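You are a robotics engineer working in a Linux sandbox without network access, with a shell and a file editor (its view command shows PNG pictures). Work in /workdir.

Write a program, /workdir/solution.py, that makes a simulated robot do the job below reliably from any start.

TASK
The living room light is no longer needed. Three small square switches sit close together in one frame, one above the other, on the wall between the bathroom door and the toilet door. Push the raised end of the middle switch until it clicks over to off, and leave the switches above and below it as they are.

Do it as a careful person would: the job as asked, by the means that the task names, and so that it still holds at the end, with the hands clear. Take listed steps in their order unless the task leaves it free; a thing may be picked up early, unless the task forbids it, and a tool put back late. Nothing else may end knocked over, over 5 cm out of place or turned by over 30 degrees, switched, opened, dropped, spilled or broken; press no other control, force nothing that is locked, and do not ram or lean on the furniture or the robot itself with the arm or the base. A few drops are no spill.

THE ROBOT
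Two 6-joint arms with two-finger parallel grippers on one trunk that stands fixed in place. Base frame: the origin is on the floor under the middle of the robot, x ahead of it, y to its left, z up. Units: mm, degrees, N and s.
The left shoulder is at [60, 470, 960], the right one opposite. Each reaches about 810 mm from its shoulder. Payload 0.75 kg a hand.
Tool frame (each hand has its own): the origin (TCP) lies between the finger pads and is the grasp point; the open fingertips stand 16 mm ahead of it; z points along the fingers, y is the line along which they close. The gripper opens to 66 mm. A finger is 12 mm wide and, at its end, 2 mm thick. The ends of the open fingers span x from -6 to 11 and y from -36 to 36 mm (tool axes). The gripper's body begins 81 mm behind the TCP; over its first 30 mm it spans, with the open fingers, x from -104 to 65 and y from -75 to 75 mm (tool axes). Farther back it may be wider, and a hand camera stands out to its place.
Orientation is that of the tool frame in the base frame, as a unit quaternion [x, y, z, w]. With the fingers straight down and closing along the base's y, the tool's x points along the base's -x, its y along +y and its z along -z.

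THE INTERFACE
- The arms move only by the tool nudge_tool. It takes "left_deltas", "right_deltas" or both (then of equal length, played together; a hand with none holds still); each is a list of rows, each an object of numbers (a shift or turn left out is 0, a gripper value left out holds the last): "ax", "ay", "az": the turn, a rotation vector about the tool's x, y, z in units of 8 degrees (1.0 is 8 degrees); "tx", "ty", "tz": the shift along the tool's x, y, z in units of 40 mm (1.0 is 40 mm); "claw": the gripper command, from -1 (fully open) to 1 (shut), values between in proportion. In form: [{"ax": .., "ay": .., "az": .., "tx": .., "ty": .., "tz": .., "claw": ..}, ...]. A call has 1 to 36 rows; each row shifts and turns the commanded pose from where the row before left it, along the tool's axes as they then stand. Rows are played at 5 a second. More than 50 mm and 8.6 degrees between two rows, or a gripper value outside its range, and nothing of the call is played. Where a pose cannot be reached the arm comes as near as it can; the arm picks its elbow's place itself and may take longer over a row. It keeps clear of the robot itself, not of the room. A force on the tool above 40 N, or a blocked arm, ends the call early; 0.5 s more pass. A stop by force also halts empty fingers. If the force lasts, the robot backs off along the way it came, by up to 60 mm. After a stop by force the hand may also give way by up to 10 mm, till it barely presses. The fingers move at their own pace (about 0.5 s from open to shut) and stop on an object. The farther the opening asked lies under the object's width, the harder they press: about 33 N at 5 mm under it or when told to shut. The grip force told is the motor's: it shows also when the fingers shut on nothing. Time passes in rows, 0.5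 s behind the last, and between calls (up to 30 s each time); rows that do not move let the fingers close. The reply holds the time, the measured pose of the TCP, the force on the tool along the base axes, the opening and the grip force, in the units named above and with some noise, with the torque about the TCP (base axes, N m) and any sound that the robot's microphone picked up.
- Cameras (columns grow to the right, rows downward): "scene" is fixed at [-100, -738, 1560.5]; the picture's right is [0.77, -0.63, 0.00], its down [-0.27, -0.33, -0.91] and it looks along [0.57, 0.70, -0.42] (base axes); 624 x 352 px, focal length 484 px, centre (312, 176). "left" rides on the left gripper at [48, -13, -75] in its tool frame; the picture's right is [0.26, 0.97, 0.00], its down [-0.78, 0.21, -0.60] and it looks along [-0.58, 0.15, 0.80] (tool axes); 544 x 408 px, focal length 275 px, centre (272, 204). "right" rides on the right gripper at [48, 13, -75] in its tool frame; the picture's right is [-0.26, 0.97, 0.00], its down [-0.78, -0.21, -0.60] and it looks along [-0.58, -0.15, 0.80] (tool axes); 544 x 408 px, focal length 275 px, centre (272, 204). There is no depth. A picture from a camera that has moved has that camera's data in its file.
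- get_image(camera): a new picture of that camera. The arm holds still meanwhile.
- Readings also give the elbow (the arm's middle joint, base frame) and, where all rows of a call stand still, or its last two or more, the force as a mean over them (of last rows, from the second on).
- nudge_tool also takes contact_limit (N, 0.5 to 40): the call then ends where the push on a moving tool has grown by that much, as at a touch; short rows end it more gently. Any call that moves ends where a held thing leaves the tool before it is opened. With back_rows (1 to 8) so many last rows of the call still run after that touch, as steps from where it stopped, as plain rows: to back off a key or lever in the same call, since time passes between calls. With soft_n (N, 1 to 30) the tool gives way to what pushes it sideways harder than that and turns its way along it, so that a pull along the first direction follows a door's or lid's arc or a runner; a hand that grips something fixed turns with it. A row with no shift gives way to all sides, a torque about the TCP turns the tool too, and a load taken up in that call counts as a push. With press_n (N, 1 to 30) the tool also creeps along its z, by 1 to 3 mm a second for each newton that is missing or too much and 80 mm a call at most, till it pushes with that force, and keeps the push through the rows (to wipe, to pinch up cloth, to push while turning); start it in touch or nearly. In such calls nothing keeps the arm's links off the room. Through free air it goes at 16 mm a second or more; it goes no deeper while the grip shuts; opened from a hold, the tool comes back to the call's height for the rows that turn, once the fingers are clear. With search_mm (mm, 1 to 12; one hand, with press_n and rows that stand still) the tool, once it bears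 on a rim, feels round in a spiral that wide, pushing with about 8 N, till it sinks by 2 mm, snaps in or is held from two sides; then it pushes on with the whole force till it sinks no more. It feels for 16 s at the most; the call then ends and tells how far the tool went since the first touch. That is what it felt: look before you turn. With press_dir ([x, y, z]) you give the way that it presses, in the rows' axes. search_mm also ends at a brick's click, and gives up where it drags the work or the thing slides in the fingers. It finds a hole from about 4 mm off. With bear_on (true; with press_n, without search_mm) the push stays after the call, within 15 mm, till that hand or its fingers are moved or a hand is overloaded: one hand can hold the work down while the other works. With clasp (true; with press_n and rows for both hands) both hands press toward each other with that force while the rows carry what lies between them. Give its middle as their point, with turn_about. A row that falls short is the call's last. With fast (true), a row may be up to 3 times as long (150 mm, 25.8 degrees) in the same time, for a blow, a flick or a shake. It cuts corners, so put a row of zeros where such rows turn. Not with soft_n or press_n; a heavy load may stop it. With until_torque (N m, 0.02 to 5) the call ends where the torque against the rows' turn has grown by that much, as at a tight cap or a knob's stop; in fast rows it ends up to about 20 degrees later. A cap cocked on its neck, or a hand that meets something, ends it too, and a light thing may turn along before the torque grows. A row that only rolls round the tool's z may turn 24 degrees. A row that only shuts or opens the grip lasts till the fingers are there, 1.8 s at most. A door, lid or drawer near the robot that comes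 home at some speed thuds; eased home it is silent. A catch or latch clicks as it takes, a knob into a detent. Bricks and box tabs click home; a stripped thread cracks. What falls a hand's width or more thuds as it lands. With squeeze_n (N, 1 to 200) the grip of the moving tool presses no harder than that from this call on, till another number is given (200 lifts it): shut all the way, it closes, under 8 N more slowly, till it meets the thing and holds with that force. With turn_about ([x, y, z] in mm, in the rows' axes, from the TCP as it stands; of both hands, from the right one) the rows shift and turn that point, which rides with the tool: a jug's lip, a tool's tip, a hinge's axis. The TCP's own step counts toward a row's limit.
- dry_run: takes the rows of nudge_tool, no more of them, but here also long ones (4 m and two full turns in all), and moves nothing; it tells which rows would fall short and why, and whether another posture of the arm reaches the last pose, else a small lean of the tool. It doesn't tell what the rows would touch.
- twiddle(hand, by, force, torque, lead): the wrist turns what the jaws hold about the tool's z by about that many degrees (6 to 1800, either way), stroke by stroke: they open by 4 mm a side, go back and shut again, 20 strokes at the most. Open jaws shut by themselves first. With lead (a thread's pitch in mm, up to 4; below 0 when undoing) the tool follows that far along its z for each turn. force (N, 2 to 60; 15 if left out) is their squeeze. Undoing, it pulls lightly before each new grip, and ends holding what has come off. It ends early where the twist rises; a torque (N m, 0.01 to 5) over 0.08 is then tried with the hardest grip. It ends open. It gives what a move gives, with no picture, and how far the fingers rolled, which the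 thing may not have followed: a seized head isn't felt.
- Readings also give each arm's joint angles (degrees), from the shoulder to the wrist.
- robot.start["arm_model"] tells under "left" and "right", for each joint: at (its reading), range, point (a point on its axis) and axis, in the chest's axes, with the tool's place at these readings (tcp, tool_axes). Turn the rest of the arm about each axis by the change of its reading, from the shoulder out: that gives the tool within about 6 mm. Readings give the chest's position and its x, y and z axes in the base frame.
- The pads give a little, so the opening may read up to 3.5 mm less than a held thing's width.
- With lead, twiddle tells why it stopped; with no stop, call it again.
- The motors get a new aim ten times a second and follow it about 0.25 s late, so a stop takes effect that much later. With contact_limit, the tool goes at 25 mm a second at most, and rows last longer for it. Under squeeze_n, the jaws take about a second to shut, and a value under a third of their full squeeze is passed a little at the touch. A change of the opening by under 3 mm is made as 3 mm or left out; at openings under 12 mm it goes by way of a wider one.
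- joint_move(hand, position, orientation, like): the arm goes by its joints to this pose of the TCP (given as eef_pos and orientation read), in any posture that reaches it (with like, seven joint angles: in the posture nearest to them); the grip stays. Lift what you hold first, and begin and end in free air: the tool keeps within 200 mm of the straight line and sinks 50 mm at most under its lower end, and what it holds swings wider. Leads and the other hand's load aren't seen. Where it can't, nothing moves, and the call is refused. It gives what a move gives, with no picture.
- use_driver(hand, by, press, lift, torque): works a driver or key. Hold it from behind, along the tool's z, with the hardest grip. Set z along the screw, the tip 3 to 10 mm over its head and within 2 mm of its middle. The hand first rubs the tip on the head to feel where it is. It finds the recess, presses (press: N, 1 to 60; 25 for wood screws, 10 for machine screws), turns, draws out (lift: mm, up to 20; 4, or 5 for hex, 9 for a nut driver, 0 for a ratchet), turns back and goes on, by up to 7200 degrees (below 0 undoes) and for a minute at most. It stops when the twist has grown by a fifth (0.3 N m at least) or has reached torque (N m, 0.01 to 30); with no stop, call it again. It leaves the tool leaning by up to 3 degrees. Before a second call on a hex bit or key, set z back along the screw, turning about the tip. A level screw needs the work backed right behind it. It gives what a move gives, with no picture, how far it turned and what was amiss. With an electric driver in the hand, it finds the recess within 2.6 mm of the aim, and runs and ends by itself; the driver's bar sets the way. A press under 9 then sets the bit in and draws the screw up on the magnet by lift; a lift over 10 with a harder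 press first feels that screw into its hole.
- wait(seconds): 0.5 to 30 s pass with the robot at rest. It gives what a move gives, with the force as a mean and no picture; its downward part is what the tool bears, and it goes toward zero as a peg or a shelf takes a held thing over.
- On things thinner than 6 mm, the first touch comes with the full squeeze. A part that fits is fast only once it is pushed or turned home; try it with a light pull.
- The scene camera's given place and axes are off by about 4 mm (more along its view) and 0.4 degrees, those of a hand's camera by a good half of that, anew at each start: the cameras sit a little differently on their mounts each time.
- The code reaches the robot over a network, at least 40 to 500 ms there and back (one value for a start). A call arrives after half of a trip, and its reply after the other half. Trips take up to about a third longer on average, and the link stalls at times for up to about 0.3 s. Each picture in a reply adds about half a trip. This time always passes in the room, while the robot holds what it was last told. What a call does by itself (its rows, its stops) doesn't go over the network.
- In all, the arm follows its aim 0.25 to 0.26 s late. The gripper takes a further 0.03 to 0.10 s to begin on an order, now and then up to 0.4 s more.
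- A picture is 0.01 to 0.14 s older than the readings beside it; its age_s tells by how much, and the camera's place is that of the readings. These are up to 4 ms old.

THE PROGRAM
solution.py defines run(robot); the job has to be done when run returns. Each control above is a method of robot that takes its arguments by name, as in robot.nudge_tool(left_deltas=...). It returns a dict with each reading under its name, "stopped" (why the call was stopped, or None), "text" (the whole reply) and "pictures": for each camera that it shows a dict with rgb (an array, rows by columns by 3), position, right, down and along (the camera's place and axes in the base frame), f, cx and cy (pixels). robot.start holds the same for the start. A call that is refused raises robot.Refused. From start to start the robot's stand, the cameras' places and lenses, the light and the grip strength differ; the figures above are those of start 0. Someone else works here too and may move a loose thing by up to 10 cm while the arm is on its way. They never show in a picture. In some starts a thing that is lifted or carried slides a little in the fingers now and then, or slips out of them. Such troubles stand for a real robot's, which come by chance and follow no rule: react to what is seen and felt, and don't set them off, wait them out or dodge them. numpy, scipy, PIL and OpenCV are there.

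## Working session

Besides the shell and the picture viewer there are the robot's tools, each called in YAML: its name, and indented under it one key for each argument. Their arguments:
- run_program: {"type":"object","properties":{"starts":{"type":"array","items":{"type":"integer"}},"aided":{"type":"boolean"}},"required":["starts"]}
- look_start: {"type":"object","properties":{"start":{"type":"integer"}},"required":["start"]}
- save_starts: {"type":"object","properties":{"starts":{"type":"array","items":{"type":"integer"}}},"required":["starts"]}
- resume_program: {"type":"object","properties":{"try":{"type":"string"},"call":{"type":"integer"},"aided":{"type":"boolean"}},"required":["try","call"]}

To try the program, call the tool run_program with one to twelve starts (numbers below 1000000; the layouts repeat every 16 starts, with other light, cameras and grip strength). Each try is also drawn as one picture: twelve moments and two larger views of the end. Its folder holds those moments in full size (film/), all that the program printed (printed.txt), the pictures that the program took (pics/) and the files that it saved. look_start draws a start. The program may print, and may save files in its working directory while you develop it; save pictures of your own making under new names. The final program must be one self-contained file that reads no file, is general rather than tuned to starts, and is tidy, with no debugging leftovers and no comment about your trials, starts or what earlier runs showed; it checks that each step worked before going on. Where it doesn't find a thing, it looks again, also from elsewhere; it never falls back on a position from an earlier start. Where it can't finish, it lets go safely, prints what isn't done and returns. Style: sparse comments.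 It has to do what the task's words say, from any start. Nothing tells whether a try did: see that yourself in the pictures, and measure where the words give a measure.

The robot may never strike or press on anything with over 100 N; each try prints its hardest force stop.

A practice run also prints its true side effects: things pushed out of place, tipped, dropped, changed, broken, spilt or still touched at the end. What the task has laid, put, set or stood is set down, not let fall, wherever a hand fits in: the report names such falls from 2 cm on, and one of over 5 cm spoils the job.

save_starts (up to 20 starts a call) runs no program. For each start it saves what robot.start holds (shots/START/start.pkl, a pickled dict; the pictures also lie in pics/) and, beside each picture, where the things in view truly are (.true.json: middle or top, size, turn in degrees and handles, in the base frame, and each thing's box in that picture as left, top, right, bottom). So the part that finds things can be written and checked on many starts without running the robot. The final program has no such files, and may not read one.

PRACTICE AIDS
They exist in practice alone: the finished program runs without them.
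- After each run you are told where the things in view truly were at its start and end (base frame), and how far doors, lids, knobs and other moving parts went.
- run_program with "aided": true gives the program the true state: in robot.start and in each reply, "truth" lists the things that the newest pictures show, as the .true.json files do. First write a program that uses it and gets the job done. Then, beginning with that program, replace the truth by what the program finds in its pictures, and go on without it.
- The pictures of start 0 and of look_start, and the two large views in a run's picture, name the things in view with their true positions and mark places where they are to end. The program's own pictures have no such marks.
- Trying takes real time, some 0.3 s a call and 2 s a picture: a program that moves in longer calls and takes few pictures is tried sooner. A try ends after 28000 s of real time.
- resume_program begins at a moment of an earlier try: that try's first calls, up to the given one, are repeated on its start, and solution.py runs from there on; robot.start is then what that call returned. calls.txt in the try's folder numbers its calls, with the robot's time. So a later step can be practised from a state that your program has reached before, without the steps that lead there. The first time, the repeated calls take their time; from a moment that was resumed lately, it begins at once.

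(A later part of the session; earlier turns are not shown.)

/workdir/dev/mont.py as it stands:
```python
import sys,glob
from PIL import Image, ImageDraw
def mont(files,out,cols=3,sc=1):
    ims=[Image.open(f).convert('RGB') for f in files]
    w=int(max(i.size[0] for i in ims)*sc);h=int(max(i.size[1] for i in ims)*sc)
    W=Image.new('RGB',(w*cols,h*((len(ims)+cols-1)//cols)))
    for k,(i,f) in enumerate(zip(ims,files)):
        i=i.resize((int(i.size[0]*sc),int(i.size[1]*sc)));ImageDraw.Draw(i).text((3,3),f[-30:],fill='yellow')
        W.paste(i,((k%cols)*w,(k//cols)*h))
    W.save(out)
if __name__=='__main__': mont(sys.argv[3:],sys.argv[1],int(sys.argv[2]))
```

run_program:
  starts: [0,1,2,3,4,5,6,7,8,9,10,13]
  aided: true

```text
start 0: the program ran to its end; ended at 17 s after 16 calls; force stops 0; side effects: none; picture: runs/003_start0/film.png
truly, at the start (base frame, mm): living room light switch middle [614.0, -45.0, 1142.0], turned to 4.5 degrees (shut -4.0, open 4.0)
truly, at the end (base frame, mm): living room light switch middle [614.0, -45.0, 1142.0], turned to 4.5 degrees (shut -4.0, open 4.0); toilet fan switch middle [614.0, -45.0, 1071.0], turned to -4.5 degrees (shut -4.0, open 4.0); toilet room light switch middle [614.0, -45.0, 1213.0], turned to 4.5 degrees (shut -4.0, open 4.0)
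truly, parts that move: living room light switch turns from -4 (shut) to 4 (open) degrees: 4.5 at the start, 4.5 to 4.5 on the way, 4.5 at the end; toilet room light switch turns from -4 (shut) to 4 (open) degrees: 4.5 at the start, 4.5 to 4.5 on the way, 4.5 at the end; toilet fan switch turns from -4 (shut) to 4 (open) degrees: -4.5 at the start, -4.5 to -4.5 on the way, -4.5 at the end
cmd [ 320. -220. 1150.] got [319.6, -221.5, 1152.7] [ 0.2 -0.1 -0.8] [76.6, -15.0, 0.0, 127.1, -94.9, 78.4, 22.9] [0.2, 0.0, 5.9] None []
cmd [ 320. -120. 1150.] got [319.3, -120.1, 1145.8] [-0.7 -0.5  0.2] [80.3, 3.2, 0.0, 108.7, -94.2, 81.1, 21.5] [-0.4, -13.9, -2.5] None []
cmd [ 320. -220. 1150.] got [321.2, -216.0, 1143.6] [-1.2  0.  -0.1] [68.5, -26.2, 0.0, 137.8, -107.5, 51.9, 26.4] [2.8, 14.9, 0.8] None []
cmd [ 510.07695155 -105.         1142.        ] got [507.8, -106.1, 1139.0] [-0.5  0.1 -0.1] [43.9, 8.2, 0.0, 103.0, -144.9, 25.0, 57.1] [-12.4, -9.7, -2.5] None []
cmd [ 514.  -45. 1126.] got [515.0, -46.2, 1122.3] [-0.6 -0.2  0.1] [58.9, 30.1, 0.0, 72.9, -97.8, 59.7, 14.5] [-9.8, -19.0, -1.8] None []
cmd [ 544.  -45. 1126.] got [542.0, -45.1, 1123.9] [-0.8  0.  -0.1] [56.4, 33.6, 0.0, 66.6, -96.7, 57.3, 11.3] [-13.5, -18.3, -3.0] None []
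cmd [ 564.  -45. 1126.] got [563.3, -44.7, 1123.1] [-0.8  0.  -0.3] [54.5, 36.5, 0.0, 61.6, -95.7, 55.2, 9.0] [-15.2, -18.1, -4.0] None []
cmd [ 510.07695155 -105.         1142.        ] got [514.5, -98.4, 1124.9] [-1.3  0.7 -0.3] [44.1, 10.7, 0.0, 101.7, -144.3, 25.3, 56.7] [12.2, 13.7, -3.0] None []

start 1: the program ran to its end; ended at 15 s after 16 calls; force stops 0; side effects: none; picture: runs/003_start1/film.png
truly, at the start (base frame, mm): living room light switch middle [514.0, 5.0, 1142.0], turned to 4.5 degrees (shut -4.0, open 4.0)
truly, at the end (base frame, mm): living room light switch middle [514.0, 5.0, 1142.0], turned to 4.5 degrees (shut -4.0, open 4.0); toilet fan switch middle [514.0, 5.0, 1071.0], turned to -4.5 degrees (shut -4.0, open 4.0); toilet room light switch middle [514.0, 5.0, 1213.0], turned to 4.5 degrees (shut -4.0, open 4.0)
truly, parts that move: living room light switch turns from -4 (shut) to 4 (open) degrees: 4.5 at the start, 4.5 to 4.5 on the way, 4.5 at the end; toilet fan switch turns from -4 (shut) to 4 (open) degrees: -4.5 at the start, -4.5 to -4.5 on the way, -4.5 at the end; toilet room light switch turns from -4 (shut) to 4 (open) degrees: 4.5 at the start, 4.5 to 4.5 on the way, 4.5 at the end
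cmd [ 320. -220. 1150.] got [319.6, -222.3, 1152.8] [ 0.5  0.  -0.5] [76.5, -15.4, 0.0, 127.3, -94.9, 77.9, 22.9] [-1.1, 2.7, 6.2] None []
cmd [ 320. -120. 1150.] got [320.1, -122.4, 1147.3] [-0.9 -0.2 -0. ] [80.1, 2.7, 0.0, 108.9, -94.0, 81.0, 21.0] [-0.4, -14.8, -3.2] None []
cmd [ 320. -220. 1150.] got [320.8, -216.6, 1146.4] [-0.7 -0.  -0.2] [68.6, -26.4, 0.0, 137.6, -107.3, 52.0, 26.3] [0.9, 14.8, 1.9] None []
cmd [ 410.07695155  -55.         1142.        ] got [407.1, -56.9, 1138.1] [-0.7 -0.2 -0.1] [61.0, 4.3, 0.0, 108.4, -122.3, 37.8, 38.0] [-9.3, -11.2, -2.9] None []
cmd [ 414.    5. 1126.] got [414.8, 4.9, 1122.1] [-1.1 -0.2  0.5] [71.9, 31.0, 0.0, 71.6, -94.3, 72.0, 12.0] [-5.4, -21.1, -2.4] None []
cmd [ 444.    5. 1126.] got [442.5, 5.1, 1122.1] [-0.9 -0.1 -0.1] [69.0, 33.4, 0.0, 67.5, -94.3, 69.5, 10.7] [-9.9, -22.3, -4.0] None []
cmd [ 464.    5. 1126.] got [461.7, 6.1, 1122.3] [-0.9 -0.2 -0. ] [67.0, 35.2, 0.0, 64.3, -94.2, 67.5, 9.4] [-11.2, -23.1, -3.2] None []
cmd [ 410.07695155  -55.         1142.        ] got [412.9, -47.7, 1127.7] [-1.7  0.2 -0.3] [61.0, 6.8, 0.0, 106.6, -121.8, 37.8, 37.4] [7.1, 16.2, -1.0] None []

start 2: the program ran to its end; ended at 19 s after 16 calls; force stops 0; side effects: none; picture: runs/003_start2/film.png
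truly, at the start (base frame, mm): living room light switch middle [564.0, 5.0, 1142.0], turned to 4.5 degrees (shut -4.0, open 4.0)
truly, at the end (base frame, mm): living room light switch middle [564.0, 5.0, 1142.0], turned to 4.5 degrees (shut -4.0, open 4.0); toilet fan switch middle [564.0, 5.0, 1071.0], turned to -4.5 degrees (shut -4.0, open 4.0); toilet room light switch middle [564.0, 5.0, 1213.0], turned to 4.5 degrees (shut -4.0, open 4.0)
truly, parts that move: living room light switch turns from -4 (shut) to 4 (open) degrees: 4.5 at the start, 4.5 to 4.5 on the way, 4.5 at the end; toilet room light switch turns from -4 (shut) to 4 (open) degrees: 4.5 at the start, 4.5 to 4.5 on the way, 4.5 at the end; toilet fan switch turns from -4 (shut) to 4 (open) degrees: -4.5 at the start, -4.5 to -4.5 on the way, -4.5 at the end
cmd [ 320. -220. 1150.] got [320.3, -221.4, 1151.2] [ 0.1 -0.2 -0.6] [76.4, -14.8, 0.0, 127.3, -95.3, 78.2, 23.2] [-1.2, 1.6, 4.9] None []
cmd [ 320. -120. 1150.] got [322.2, -121.6, 1148.0] [-0.9 -0.2  0.2] [79.8, 2.8, 0.0, 108.7, -94.0, 80.4, 20.9] [0.4, -13.3, -2.9] None []
cmd [ 320. -220. 1150.] got [323.1, -212.3, 1147.8] [-1.1 -0.2 -0.5] [68.6, -25.4, 0.0, 136.5, -107.1, 52.3, 25.7] [1.7, 11.7, 0.5] None []
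cmd [ 460.07695155  -55.         1142.        ] got [453.6, -54.0, 1138.0] [-0.8 -0.  -0.2] [55.2, 9.0, 0.0, 102.0, -126.6, 32.4, 40.8] [-9.5, -10.9, -1.8] None []
cmd [ 464.    5. 1126.] got [463.9, 6.5, 1122.0] [-1.1 -0.1  0.6] [66.7, 35.0, 0.0, 64.7, -94.3, 66.5, 9.3] [-7.2, -19.6, -2.8] None []
cmd [ 494.    5. 1126.] got [491.1, 4.7, 1121.9] [-1.1 -0.   0. ] [64.0, 37.7, 0.0, 59.8, -93.7, 64.2, 7.2] [-12.2, -21.2, -3.3] None []
cmd [ 514.    5. 1126.] got [511.8, 5.6, 1122.0] [-1.   0.   0.1] [62.1, 40.3, 0.0, 55.2, -92.9, 62.2, 5.0] [-13.1, -22.1, -4.1] None []
cmd [ 460.07695155  -55.         1142.        ] got [463.4, -48.2, 1123.9] [-1.6  0.4 -0.5] [54.6, 11.7, 0.0, 100.6, -127.5, 32.3, 41.5] [8.8, 14.4, -1.2] None []

start 3: the program ran to its end; ended at 14 s after 16 calls; force stops 0; side effects: none; picture: runs/003_start3/film.png
truly, at the start (base frame, mm): living room light switch middle [614.0, -45.0, 1142.0], turned to 4.5 degrees (shut -4.0, open 4.0)
truly, at the end (base frame, mm): living room light switch middle [614.0, -45.0, 1142.0], turned to 4.5 degrees (shut -4.0, open 4.0); toilet fan switch middle [614.0, -45.0, 1071.0], turned to -4.5 degrees (shut -4.0, open 4.0); toilet room light switch middle [614.0, -45.0, 1213.0], turned to 4.5 degrees (shut -4.0, open 4.0)
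truly, parts that move: living room light switch turns from -4 (shut) to 4 (open) degrees: 4.5 at the start, 4.5 to 4.5 on the way, 4.5 at the end; toilet room light switch turns from -4 (shut) to 4 (open) degrees: 4.5 at the start, 4.5 to 4.5 on the way, 4.5 at the end; toilet fan switch turns from -4 (shut) to 4 (open) degrees: -4.5 at the start, -4.5 to -4.5 on the way, -4.5 at the end
cmd [ 320. -220. 1150.] got [320.4, -222.6, 1151.8] [ 0.1  0.  -0.6] [76.4, -15.2, 0.0, 127.4, -95.0, 77.9, 22.7] [0.5, 1.2, 5.3] None []
cmd [ 320. -120. 1150.] got [319.4, -120.2, 1145.6] [-0.7  0.  -0.2] [80.3, 3.3, 0.0, 108.3, -93.5, 81.2, 21.1] [-1.0, -13.4, -2.2] None []
cmd [ 320. -220. 1150.] got [318.7, -212.6, 1143.7] [-1.1 -0.  -0.5] [69.8, -25.4, 0.0, 137.3, -106.7, 53.5, 26.0] [2.9, 12.7, 1.5] None []
cmd [ 510.07695155 -105.         1142.        ] got [506.7, -106.8, 1139.4] [-0.7 -0.1  0. ] [43.9, 7.9, 0.0, 103.3, -145.0, 25.0, 57.0] [-12.8, -9.2, -2.1] None []
cmd [ 514.  -45. 1126.] got [513.6, -46.0, 1122.8] [-0.9  0.   0.5] [59.0, 29.7, 0.0, 73.4, -97.9, 59.5, 14.2] [-9.4, -18.8, -2.2] None []
cmd [ 544.  -45. 1126.] got [540.4, -44.6, 1122.0] [-0.9  0.   0. ] [56.6, 33.5, 0.0, 67.2, -96.9, 57.4, 11.8] [-12.9, -19.0, -3.0] None []
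cmd [ 564.  -45. 1126.] got [561.8, -44.8, 1121.7] [-0.8  0.  -0.1] [54.6, 36.2, 0.0, 62.5, -96.0, 55.2, 9.7] [-14.1, -19.1, -3.2] None []
cmd [ 510.07695155 -105.         1142.        ] got [515.0, -97.9, 1124.4] [-1.2  1.1 -0.3] [44.2, 10.8, 0.0, 101.5, -143.8, 25.2, 56.4] [12.9, 13.5, -2.4] None []

start 4: the program ran to its end; ended at 14 s after 16 calls; force stops 0; side effects: none; picture: runs/003_start4/film.png
truly, at the start (base frame, mm): living room light switch middle [514.0, 5.0, 1142.0], turned to 4.5 degrees (shut -4.0, open 4.0)
truly, at the end (base frame, mm): living room light switch middle [514.0, 5.0, 1142.0], turned to 4.5 degrees (shut -4.0, open 4.0); toilet fan switch middle [514.0, 5.0, 1071.0], turned to -4.5 degrees (shut -4.0, open 4.0); toilet room light switch middle [514.0, 5.0, 1213.0], turned to 4.5 degrees (shut -4.0, open 4.0)
truly, parts that move: living room light switch turns from -4 (shut) to 4 (open) degrees: 4.5 at the start, 4.5 to 4.5 on the way, 4.5 at the end; toilet room light switch turns from -4 (shut) to 4 (open) degrees: 4.5 at the start, 4.5 to 4.5 on the way, 4.5 at the end; toilet fan switch turns from -4 (shut) to 4 (open) degrees: -4.5 at the start, -4.5 to -4.5 on the way, -4.5 at the end
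cmd [ 320. -220. 1150.] got [319.6, -222.5, 1152.8] [ 0.5  0.  -0.5] [76.5, -15.3, 0.0, 127.3, -94.9, 78.0, 22.9] [-0.4, 1.0, 5.5] None []
cmd [ 320. -120. 1150.] got [320.0, -122.1, 1148.9] [-0.7 -0.4 -0.1] [80.2, 2.8, 0.0, 108.6, -94.0, 81.2, 21.1] [-0.3, -11.6, -1.9] None []
cmd [ 320. -220. 1150.] got [319.4, -215.1, 1146.2] [-0.9 -0.  -0.5] [69.3, -26.1, 0.0, 137.2, -106.6, 52.9, 25.7] [1.9, 11.3, 1.7] None []
cmd [ 410.07695155  -55.         1142.        ] got [407.9, -55.8, 1139.9] [-0.5 -0.1 -0.3] [61.1, 4.5, 0.0, 107.8, -121.5, 37.7, 37.4] [-8.6, -10.4, -1.6] None []
cmd [ 414.    5. 1126.] got [414.5, 3.8, 1123.7] [-1.  -0.3  0.6] [71.8, 30.5, 0.0, 72.1, -94.5, 71.8, 12.3] [-4.0, -17.6, -1.8] None []
cmd [ 444.    5. 1126.] got [441.8, 4.1, 1124.1] [-0.9 -0.3  0.1] [69.0, 32.8, 0.0, 68.1, -94.5, 69.3, 10.8] [-8.7, -17.4, -2.1] None []
cmd [ 464.    5. 1126.] got [462.6, 4.4, 1123.6] [-0.9 -0.3  0.2] [66.8, 34.7, 0.0, 64.9, -94.4, 67.1, 9.6] [-8.8, -18.4, -3.0] None []
cmd [ 410.07695155  -55.         1142.        ] got [411.7, -48.3, 1126.9] [-1.6  0.5 -0.5] [61.2, 6.7, 0.0, 106.9, -121.4, 38.1, 37.3] [6.3, 14.1, -2.2] None []

start 5: the program ran to its end; ended at 23 s after 16 calls; force stops 0; side effects: none; picture: runs/003_start5/film.png
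truly, at the start (base frame, mm): living room light switch middle [564.0, 5.0, 1142.0], turned to 4.5 degrees (shut -4.0, open 4.0)
truly, at the end (base frame, mm): living room light switch middle [564.0, 5.0, 1142.0], turned to 4.5 degrees (shut -4.0, open 4.0); toilet fan switch middle [564.0, 5.0, 1071.0], turned to -4.5 degrees (shut -4.0, open 4.0); toilet room light switch middle [564.0, 5.0, 1213.0], turned to 4.5 degrees (shut -4.0, open 4.0)
truly, parts that move: living room light switch turns from -4 (shut) to 4 (open) degrees: 4.5 at the start, 4.5 to 4.5 on the way, 4.5 at the end; toilet fan switch turns from -4 (shut) to 4 (open) degrees: -4.5 at the start, -4.5 to -4.5 on the way, -4.5 at the end; toilet room light switch turns from -4 (shut) to 4 (open) degrees: 4.5 at the start, 4.5 to 4.5 on the way, 4.5 at the end
cmd [ 320. -220. 1150.] got [319.5, -224.3, 1152.0] [ 0.2 -0.2 -0.5] [76.5, -15.5, 0.0, 127.8, -95.2, 78.1, 23.0] [0.2, 1.6, 6.1] None []
cmd [ 320. -120. 1150.] got [320.9, -122.2, 1148.4] [-0.7 -0.5  0. ] [80.0, 2.8, 0.0, 108.7, -94.2, 81.0, 21.2] [-0.7, -14.4, -2.8] None []
cmd [ 320. -220. 1150.] got [319.7, -217.1, 1146.4] [-0.8  0.2 -0.5] [68.9, -26.6, 0.0, 137.5, -106.5, 52.3, 25.6] [1.8, 11.8, 1.6] None []
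cmd [ 460.07695155  -55.         1142.        ] got [458.9, -57.3, 1137.7] [-0.7 -0.2 -0.1] [54.2, 9.1, 0.0, 102.1, -128.2, 31.8, 42.2] [-10.7, -10.6, -2.5] None []
cmd [ 464.    5. 1126.] got [463.8, 5.7, 1121.8] [-1.3 -0.3  0.5] [66.7, 34.9, 0.0, 64.9, -94.6, 66.7, 9.5] [-8.0, -21.6, -2.5] None []
cmd [ 494.    5. 1126.] got [491.6, 4.8, 1121.5] [-1.2 -0.2 -0.1] [64.0, 38.0, 0.0, 59.5, -93.8, 64.4, 7.2] [-12.1, -22.7, -2.7] None []
cmd [ 514.    5. 1126.] got [512.4, 2.8, 1122.1] [-1.2 -0.1 -0.2] [61.9, 40.0, 0.0, 55.8, -93.2, 62.3, 5.4] [-14.0, -23.4, -3.3] None []
cmd [ 460.07695155  -55.         1142.        ] got [463.1, -49.6, 1124.4] [-1.5  0.6 -0.3] [54.5, 11.4, 0.0, 100.9, -127.7, 32.0, 41.8] [9.4, 15.1, -2.2] None []

start 6: the program ran to its end; ended at 14 s after 16 calls; force stops 0; side effects: none; picture: runs/003_start6/film.png
truly, at the start (base frame, mm): living room light switch middle [614.0, -45.0, 1142.0], turned to 4.5 degrees (shut -4.0, open 4.0)
truly, at the end (base frame, mm): living room light switch middle [614.0, -45.0, 1142.0], turned to 4.5 degrees (shut -4.0, open 4.0); toilet fan switch middle [614.0, -45.0, 1071.0], turned to -4.5 degrees (shut -4.0, open 4.0); toilet room light switch middle [614.0, -45.0, 1213.0], turned to 4.5 degrees (shut -4.0, open 4.0)
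truly, parts that move: living room light switch turns from -4 (shut) to 4 (open) degrees: 4.5 at the start, 4.5 to 4.5 on the way, 4.5 at the end; toilet room light switch turns from -4 (shut) to 4 (open) degrees: 4.5 at the start, 4.5 to 4.5 on the way, 4.5 at the end; toilet fan switch turns from -4 (shut) to 4 (open) degrees: -4.5 at the start, -4.5 to -4.5 on the way, -4.5 at the end
cmd [ 320. -220. 1150.] got [319.8, -222.3, 1152.5] [ 0.5  0.1 -0.6] [76.5, -15.2, 0.0, 127.2, -94.8, 78.0, 22.8] [-0.7, 1.6, 6.5] None []
cmd [ 320. -120. 1150.] got [320.5, -122.4, 1146.1] [-1.  -0.4 -0.1] [80.1, 3.0, 0.0, 108.9, -94.0, 81.1, 21.2] [0.0, -13.8, -3.0] None []
cmd [ 320. -220. 1150.] got [322.2, -211.4, 1146.3] [-1.2  0.  -0.4] [68.9, -25.2, 0.0, 136.5, -106.9, 52.4, 25.8] [3.3, 11.5, 2.1] None []
cmd [ 510.07695155 -105.         1142.        ] got [508.2, -106.3, 1139.0] [-0.9  0.4 -0. ] [43.8, 8.1, 0.0, 102.8, -144.4, 24.2, 56.4] [-13.4, -9.8, -3.1] None []
cmd [ 514.  -45. 1126.] got [514.4, -45.7, 1121.8] [-1.3  0.1  0.5] [58.9, 29.9, 0.0, 73.2, -97.8, 59.4, 13.9] [-10.1, -18.6, -3.6] None []
cmd [ 544.  -45. 1126.] got [541.6, -45.2, 1120.9] [-1.3  0.1  0. ] [56.4, 33.4, 0.0, 67.4, -97.0, 57.1, 11.6] [-13.6, -19.0, -2.3] None []
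cmd [ 564.  -45. 1126.] got [562.1, -44.3, 1120.1] [-1.2  0.2  0.1] [54.6, 36.3, 0.0, 62.4, -95.9, 55.0, 9.3] [-15.8, -19.6, -2.7] None []
cmd [ 510.07695155 -105.         1142.        ] got [513.7, -99.7, 1124.1] [-1.5  0.9 -0.1] [44.0, 10.4, 0.0, 102.1, -144.7, 25.1, 56.8] [12.6, 13.8, -2.0] None []

start 7: the program ran to its end; ended at 15 s after 16 calls; force stops 0; side effects: none; picture: runs/003_start7/film.png
truly, at the start (base frame, mm): living room light switch middle [514.0, 5.0, 1142.0], turned to 4.5 degrees (shut -4.0, open 4.0)
truly, at the end (base frame, mm): living room light switch middle [514.0, 5.0, 1142.0], turned to 4.5 degrees (shut -4.0, open 4.0); toilet fan switch middle [514.0, 5.0, 1071.0], turned to -4.5 degrees (shut -4.0, open 4.0); toilet room light switch middle [514.0, 5.0, 1213.0], turned to 4.5 degrees (shut -4.0, open 4.0)
truly, parts that move: living room light switch turns from -4 (shut) to 4 (open) degrees: 4.5 at the start, 4.5 to 4.5 on the way, 4.5 at the end; toilet room light switch turns from -4 (shut) to 4 (open) degrees: 4.5 at the start, 4.5 to 4.5 on the way, 4.5 at the end; toilet fan switch turns from -4 (shut) to 4 (open) degrees: -4.5 at the start, -4.5 to -4.5 on the way, -4.5 at the end
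cmd [ 320. -220. 1150.] got [318.5, -223.2, 1153.3] [ 0.2  0.1 -0.8] [76.7, -15.3, 0.0, 127.1, -94.6, 78.4, 22.3] [-0.8, 0.8, 5.6] None []
cmd [ 320. -120. 1150.] got [317.7, -123.3, 1146.5] [-0.8 -0.5  0.3] [80.5, 2.5, 0.0, 109.5, -94.1, 81.1, 21.5] [-0.1, -14.4, -2.4] None []
cmd [ 320. -220. 1150.] got [319.8, -215.1, 1145.1] [-1.3  0.2 -0.4] [69.1, -26.2, 0.0, 137.3, -106.5, 52.4, 25.4] [3.8, 11.0, 1.7] None []
cmd [ 410.07695155  -55.         1142.        ] got [408.6, -56.6, 1138.6] [-0.8  0.  -0.2] [60.8, 4.4, 0.0, 108.0, -121.7, 37.4, 37.4] [-9.5, -11.8, -1.7] None []
cmd [ 414.    5. 1126.] got [414.6, 5.0, 1121.6] [-1.1  0.2  0.6] [71.9, 30.8, 0.0, 71.6, -93.9, 71.8, 11.9] [-6.6, -21.0, -2.1] None []
cmd [ 444.    5. 1126.] got [441.2, 4.5, 1121.2] [-0.7  0.2 -0.2] [69.1, 33.1, 0.0, 67.7, -93.9, 69.6, 10.7] [-9.4, -21.8, -2.3] None []
cmd [ 464.    5. 1126.] got [462.2, 5.6, 1121.2] [-0.7  0.1 -0.1] [67.0, 35.2, 0.0, 64.3, -93.9, 67.4, 9.4] [-10.1, -23.3, -2.4] None []
cmd [ 410.07695155  -55.         1142.        ] got [413.4, -47.8, 1125.8] [-1.8  0.5 -0.5] [60.9, 7.0, 0.0, 106.7, -121.7, 37.8, 37.5] [7.8, 16.1, -1.4] None []

start 8: the program ran to its end; ended at 17 s after 16 calls; force stops 0; side effects: none; picture: runs/003_start8/film.png
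truly, at the start (base frame, mm): living room light switch middle [564.0, 5.0, 1142.0], turned to 4.5 degrees (shut -4.0, open 4.0)
truly, at the end (base frame, mm): living room light switch middle [564.0, 5.0, 1142.0], turned to 4.5 degrees (shut -4.0, open 4.0); toilet fan switch middle [564.0, 5.0, 1071.0], turned to -4.5 degrees (shut -4.0, open 4.0); toilet room light switch middle [564.0, 5.0, 1213.0], turned to 4.5 degrees (shut -4.0, open 4.0)
truly, parts that move: living room light switch turns from -4 (shut) to 4 (open) degrees: 4.5 at the start, 4.5 to 4.5 on the way, 4.5 at the end; toilet room light switch turns from -4 (shut) to 4 (open) degrees: 4.5 at the start, 4.5 to 4.5 on the way, 4.5 at the end; toilet fan switch turns from -4 (shut) to 4 (open) degrees: -4.5 at the start, -4.5 to -4.5 on the way, -4.5 at the end
cmd [ 320. -220. 1150.] got [319.1, -222.2, 1152.9] [ 0.3 -0.1 -0.5] [76.6, -15.2, 0.0, 127.3, -94.9, 78.1, 22.8] [0.0, 2.4, 5.8] None []
cmd [ 320. -120. 1150.] got [319.7, -122.3, 1146.8] [-0.9 -0.1 -0.1] [80.2, 2.8, 0.0, 108.7, -93.6, 81.0, 20.9] [-0.6, -13.9, -3.5] None []
cmd [ 320. -220. 1150.] got [321.1, -215.9, 1146.4] [-0.8  0.2 -0.5] [68.8, -26.2, 0.0, 137.2, -106.6, 52.4, 25.8] [2.6, 12.4, 1.8] None []
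cmd [ 460.07695155  -55.         1142.        ] got [456.8, -56.2, 1137.7] [-1.2 -0.1 -0.1] [54.6, 9.0, 0.0, 102.0, -127.2, 31.7, 41.0] [-10.5, -12.0, -3.0] None []
cmd [ 464.    5. 1126.] got [464.4, 4.6, 1121.5] [-1.3 -0.1  0.5] [66.6, 34.7, 0.0, 65.2, -94.5, 66.5, 9.5] [-8.3, -21.8, -3.5] None []
cmd [ 494.    5. 1126.] got [492.3, 4.5, 1121.3] [-1.3  0.  -0.1] [63.9, 37.9, 0.0, 59.5, -93.6, 64.2, 7.0] [-11.3, -22.8, -3.0] None []
cmd [ 514.    5. 1126.] got [512.6, 5.6, 1120.3] [-1.1 -0.   0. ] [62.0, 40.5, 0.0, 55.1, -93.0, 62.2, 5.1] [-12.8, -23.1, -3.4] None []
cmd [ 460.07695155  -55.         1142.        ] got [464.0, -48.7, 1125.3] [-1.4  0.7 -0.4] [54.5, 11.5, 0.0, 100.4, -126.9, 31.7, 41.1] [10.6, 15.3, -0.5] None []

start 9: the program ran to its end; ended at 19 s after 16 calls; force stops 0; side effects: none; picture: runs/003_start9/film.png
truly, at the start (base frame, mm): living room light switch middle [614.0, -45.0, 1142.0], turned to 4.5 degrees (shut -4.0, open 4.0)
truly, at the end (base frame, mm): living room light switch middle [614.0, -45.0, 1142.0], turned to 4.5 degrees (shut -4.0, open 4.0); toilet fan switch middle [614.0, -45.0, 1071.0], turned to -4.5 degrees (shut -4.0, open 4.0); toilet room light switch middle [614.0, -45.0, 1213.0], turned to 4.5 degrees (shut -4.0, open 4.0)
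truly, parts that move: living room light switch turns from -4 (shut) to 4 (open) degrees: 4.5 at the start, 4.5 to 4.5 on the way, 4.5 at the end; toilet room light switch turns from -4 (shut) to 4 (open) degrees: 4.5 at the start, 4.5 to 4.5 on the way, 4.5 at the end; toilet fan switch turns from -4 (shut) to 4 (open) degrees: -4.5 at the start, -4.5 to -4.5 on the way, -4.5 at the end
cmd [ 320. -220. 1150.] got [319.7, -222.4, 1151.2] [ 0.1 -0.3 -0.7] [76.5, -15.0, 0.0, 127.5, -95.3, 78.3, 23.2] [-0.2, 1.1, 5.6] None []
cmd [ 320. -120. 1150.] got [321.0, -123.0, 1146.2] [-0.9 -0.5 -0. ] [80.0, 2.8, 0.0, 109.1, -94.1, 80.9, 21.4] [-0.2, -12.3, -2.6] None []
cmd [ 320. -220. 1150.] got [320.5, -216.3, 1145.8] [-1.1 -0.1 -0.4] [68.8, -26.3, 0.0, 137.5, -106.9, 52.3, 25.6] [1.4, 11.4, 0.8] None []
cmd [ 510.07695155 -105.         1142.        ] got [508.6, -105.7, 1138.4] [-1.   0.1  0. ] [43.8, 8.3, 0.0, 102.9, -144.9, 24.6, 56.7] [-11.6, -7.7, -1.5] None []
cmd [ 514.  -45. 1126.] got [515.2, -45.3, 1122.2] [-0.9  0.2  0.5] [58.9, 30.0, 0.0, 72.9, -97.6, 59.3, 14.1] [-8.6, -15.8, -2.5] None []
cmd [ 544.  -45. 1126.] got [542.3, -45.1, 1121.4] [-1.  -0.  -0.3] [56.5, 33.7, 0.0, 66.8, -96.8, 57.4, 11.5] [-11.1, -16.1, -2.5] None []
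cmd [ 564.  -45. 1126.] got [562.3, -44.8, 1121.6] [-1.   0.2 -0.3] [54.6, 36.4, 0.0, 62.1, -95.9, 55.4, 9.3] [-13.8, -17.1, -3.1] None []
cmd [ 510.07695155 -105.         1142.        ] got [514.2, -98.9, 1126.2] [-1.4  1.  -0.3] [44.1, 10.5, 0.0, 101.6, -143.6, 24.8, 55.9] [10.0, 12.3, -1.8] None []

start 10: the program ran to its end; ended at 14 s after 16 calls; force stops 0; side effects: none; picture: runs/003_start10/film.png
truly, at the start (base frame, mm): living room light switch middle [514.0, 5.0, 1142.0], turned to 4.5 degrees (shut -4.0, open 4.0)
truly, at the end (base frame, mm): living room light switch middle [514.0, 5.0, 1142.0], turned to 4.5 degrees (shut -4.0, open 4.0); toilet fan switch middle [514.0, 5.0, 1071.0], turned to -4.5 degrees (shut -4.0, open 4.0); toilet room light switch middle [514.0, 5.0, 1213.0], turned to 4.5 degrees (shut -4.0, open 4.0)
truly, parts that move: living room light switch turns from -4 (shut) to 4 (open) degrees: 4.5 at the start, 4.5 to 4.5 on the way, 4.5 at the end; toilet room light switch turns from -4 (shut) to 4 (open) degrees: 4.5 at the start, 4.5 to 4.5 on the way, 4.5 at the end; toilet fan switch turns from -4 (shut) to 4 (open) degrees: -4.5 at the start, -4.5 to -4.5 on the way, -4.5 at the end
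cmd [ 320. -220. 1150.] got [318.7, -220.8, 1152.7] [ 0.3  0.1 -0.5] [76.8, -15.0, 0.0, 127.0, -94.7, 78.2, 22.8] [-1.0, 2.8, 7.1] None []
cmd [ 320. -120. 1150.] got [320.3, -122.1, 1147.4] [-0.7 -0.2  0.2] [80.1, 2.7, 0.0, 108.9, -94.1, 80.8, 21.3] [-1.1, -14.2, -3.7] None []
cmd [ 320. -220. 1150.] got [320.7, -215.5, 1147.4] [-0.9 -0.2 -0.3] [68.8, -26.2, 0.0, 137.2, -107.1, 52.3, 25.8] [2.3, 10.9, 2.8] None []
cmd [ 410.07695155  -55.         1142.        ] got [406.7, -55.8, 1137.2] [-1.1 -0.1 -0.1] [61.1, 4.4, 0.0, 108.3, -122.0, 37.5, 37.5] [-8.9, -11.1, -1.7] None []
cmd [ 414.    5. 1126.] got [414.5, 5.5, 1121.4] [-0.9 -0.2  0.5] [71.9, 31.0, 0.0, 71.6, -94.4, 72.0, 12.4] [-5.6, -21.3, -3.4] None []
cmd [ 444.    5. 1126.] got [440.4, 4.9, 1120.9] [-1.1 -0.2 -0. ] [69.2, 33.2, 0.0, 68.1, -94.4, 69.7, 10.8] [-8.6, -20.9, -2.5] None []
cmd [ 464.    5. 1126.] got [460.7, 4.9, 1120.7] [-1.1 -0.2 -0. ] [67.1, 34.8, 0.0, 65.2, -94.4, 67.5, 9.7] [-9.9, -21.3, -4.4] None []
cmd [ 410.07695155  -55.         1142.        ] got [412.8, -48.0, 1127.8] [-1.5  0.2 -0.5] [61.1, 6.8, 0.0, 106.7, -121.5, 38.0, 37.3] [6.1, 15.1, -0.1] None []

start 13: the program ran to its end; ended at 21 s after 16 calls; force stops 0; side effects: none; picture: runs/003_start13/film.png
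truly, at the start (base frame, mm): living room light switch middle [514.0, 5.0, 1142.0], turned to 4.5 degrees (shut -4.0, open 4.0)
truly, at the end (base frame, mm): living room light switch middle [514.0, 5.0, 1142.0], turned to 4.5 degrees (shut -4.0, open 4.0); toilet fan switch middle [514.0, 5.0, 1071.0], turned to -4.5 degrees (shut -4.0, open 4.0); toilet room light switch middle [514.0, 5.0, 1213.0], turned to 4.5 degrees (shut -4.0, open 4.0)
truly, parts that move: living room light switch turns from -4 (shut) to 4 (open) degrees: 4.5 at the start, 4.5 to 4.5 on the way, 4.5 at the end; toilet room light switch turns from -4 (shut) to 4 (open) degrees: 4.5 at the start, 4.5 to 4.5 on the way, 4.5 at the end; toilet fan switch turns from -4 (shut) to 4 (open) degrees: -4.5 at the start, -4.5 to -4.5 on the way, -4.5 at the end
cmd [ 320. -220. 1150.] got [319.6, -221.8, 1152.1] [ 0.5  0.1 -0.3] [76.5, -15.2, 0.0, 127.3, -94.9, 77.9, 23.0] [-0.1, 2.1, 6.0] None []
cmd [ 320. -120. 1150.] got [321.3, -121.4, 1147.5] [-0.9 -0.1 -0.1] [80.0, 3.0, 0.0, 108.4, -93.7, 80.9, 20.7] [-0.8, -12.7, -3.6] None []
cmd [ 320. -220. 1150.] got [321.3, -213.9, 1146.2] [-1.1 -0.  -0.5] [69.0, -25.7, 0.0, 137.0, -106.9, 52.7, 25.9] [2.7, 10.4, 2.1] None []
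cmd [ 410.07695155  -55.         1142.        ] got [406.6, -57.0, 1137.0] [-0.9  0.1 -0.1] [61.1, 4.2, 0.0, 108.5, -121.9, 37.7, 37.9] [-8.8, -10.1, -1.5] None []
cmd [ 414.    5. 1126.] got [413.4, 4.3, 1120.9] [-1.3 -0.2  0.6] [72.0, 30.7, 0.0, 72.3, -94.6, 71.9, 12.6] [-5.2, -18.5, -2.6] None []
cmd [ 444.    5. 1126.] got [440.4, 5.4, 1120.3] [-1.  -0.1 -0.2] [69.2, 33.3, 0.0, 67.7, -94.1, 69.8, 10.7] [-8.7, -20.1, -2.9] None []
cmd [ 464.    5. 1126.] got [460.9, 5.5, 1120.5] [-1.1 -0.  -0.2] [67.1, 35.1, 0.0, 64.7, -94.0, 67.7, 9.5] [-8.6, -21.0, -2.9] None []
cmd [ 410.07695155  -55.         1142.        ] got [412.4, -48.2, 1125.9] [-1.6  0.7 -0.3] [61.0, 6.7, 0.0, 106.9, -121.7, 37.6, 37.7] [5.9, 14.6, -0.1] None []
```

```bash
cd /workdir; python - <<'E'
import sys,glob;sys.path.insert(0,'dev')
from mont import mont
fs=[]
for s in (1,3,5,13):
    fs+=sorted(glob.glob(f'runs/003_start{s}/pics/*_right.png'))[1:]
mont(fs,'/tmp/m.png',4,0.7)
E
```

```text
(no output)
```

View /tmp/m.png

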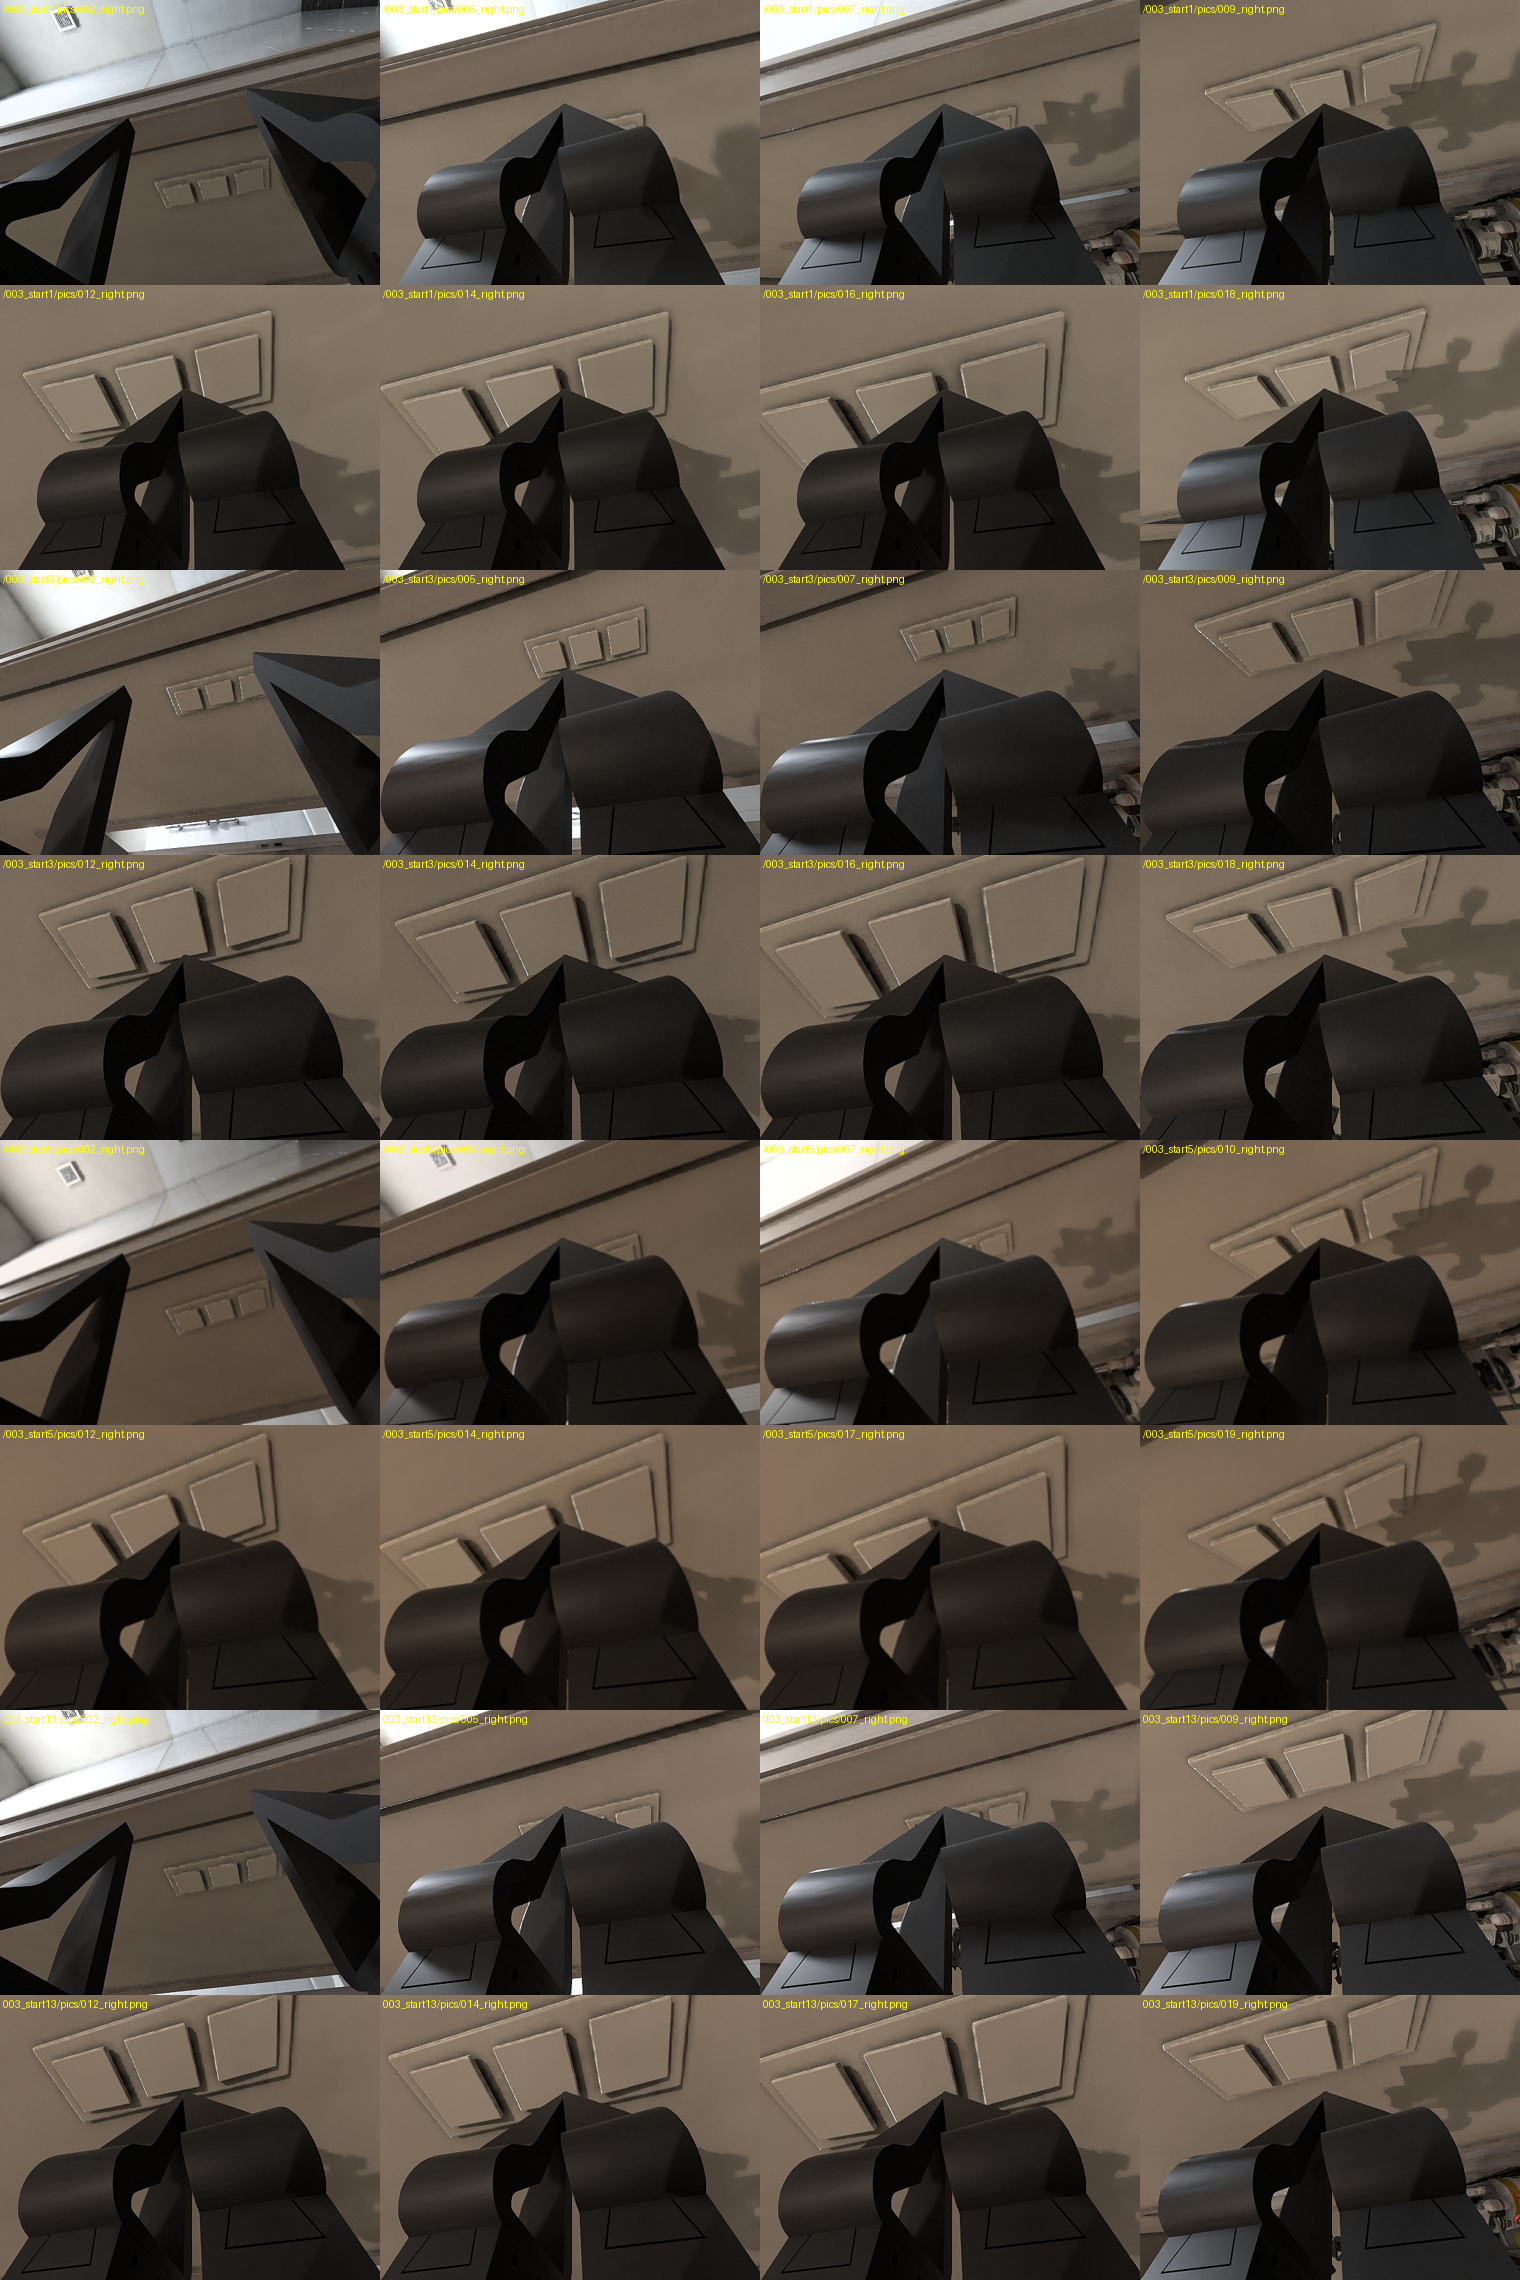

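```bash
cd /workdir; cat > dev/data.py <<'E'
import glob,json,numpy as np,cv2
def load(f):
    d=json.load(open(f[:-4]+'.json'))
    d={k:(np.array(v) if isinstance(v,list) else v) for k,v in d.items()}
    d['rgb']=cv2.imread(f)[:,:,::-1].copy(); d['file']=f
    return d
def run(d,cam='right'): return [load(f) for f in sorted(glob.glob(f'{d}/pics/*_{cam}.png'))[1:]]
E
python - <<'E'
import sys,glob;sys.path.insert(0,'dev')
from data import *
runs=[run(d) for d in sorted(glob.glob('runs/003_*'))]
o=np.mean([r[0]['rgb'].mean(2)/np.median(r[0]['rgb'][180:260,200:350]) for r in runs],0)
c=np.mean([r[4]['rgb'].mean(2)/np.median(r[4]['rgb'][:100]) for r in runs],0)
im=np.clip(np.hstack([o,c])*160,0,255).astype('uint8')
im=cv2.cvtColor(cv2.resize(im,None,fx=1.5,fy=1.5),cv2.COLOR_GRAY2BGR)
for k in (0,816):
  for u in range(0,544,50): cv2.line(im,(k+int(u*1.5),0),(k+int(u*1.5),612),(0,120,0),1)
for v in range(0,408,50): cv2.line(im,(0,int(v*1.5)),(1632,int(v*1.5)),(0,120,0),1)
t=[cv2.resize(np.clip(r[3]['rgb'][120:180,225:300,::-1]*2.,0,255).astype('uint8'),(272,218),interpolation=cv2.INTER_CUBIC) for r in runs]
cv2.imwrite('/tmp/z.png',np.vstack([im,np.hstack(t[:6]),np.hstack(t[6:])]))
E
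```

```text
(no output)
```

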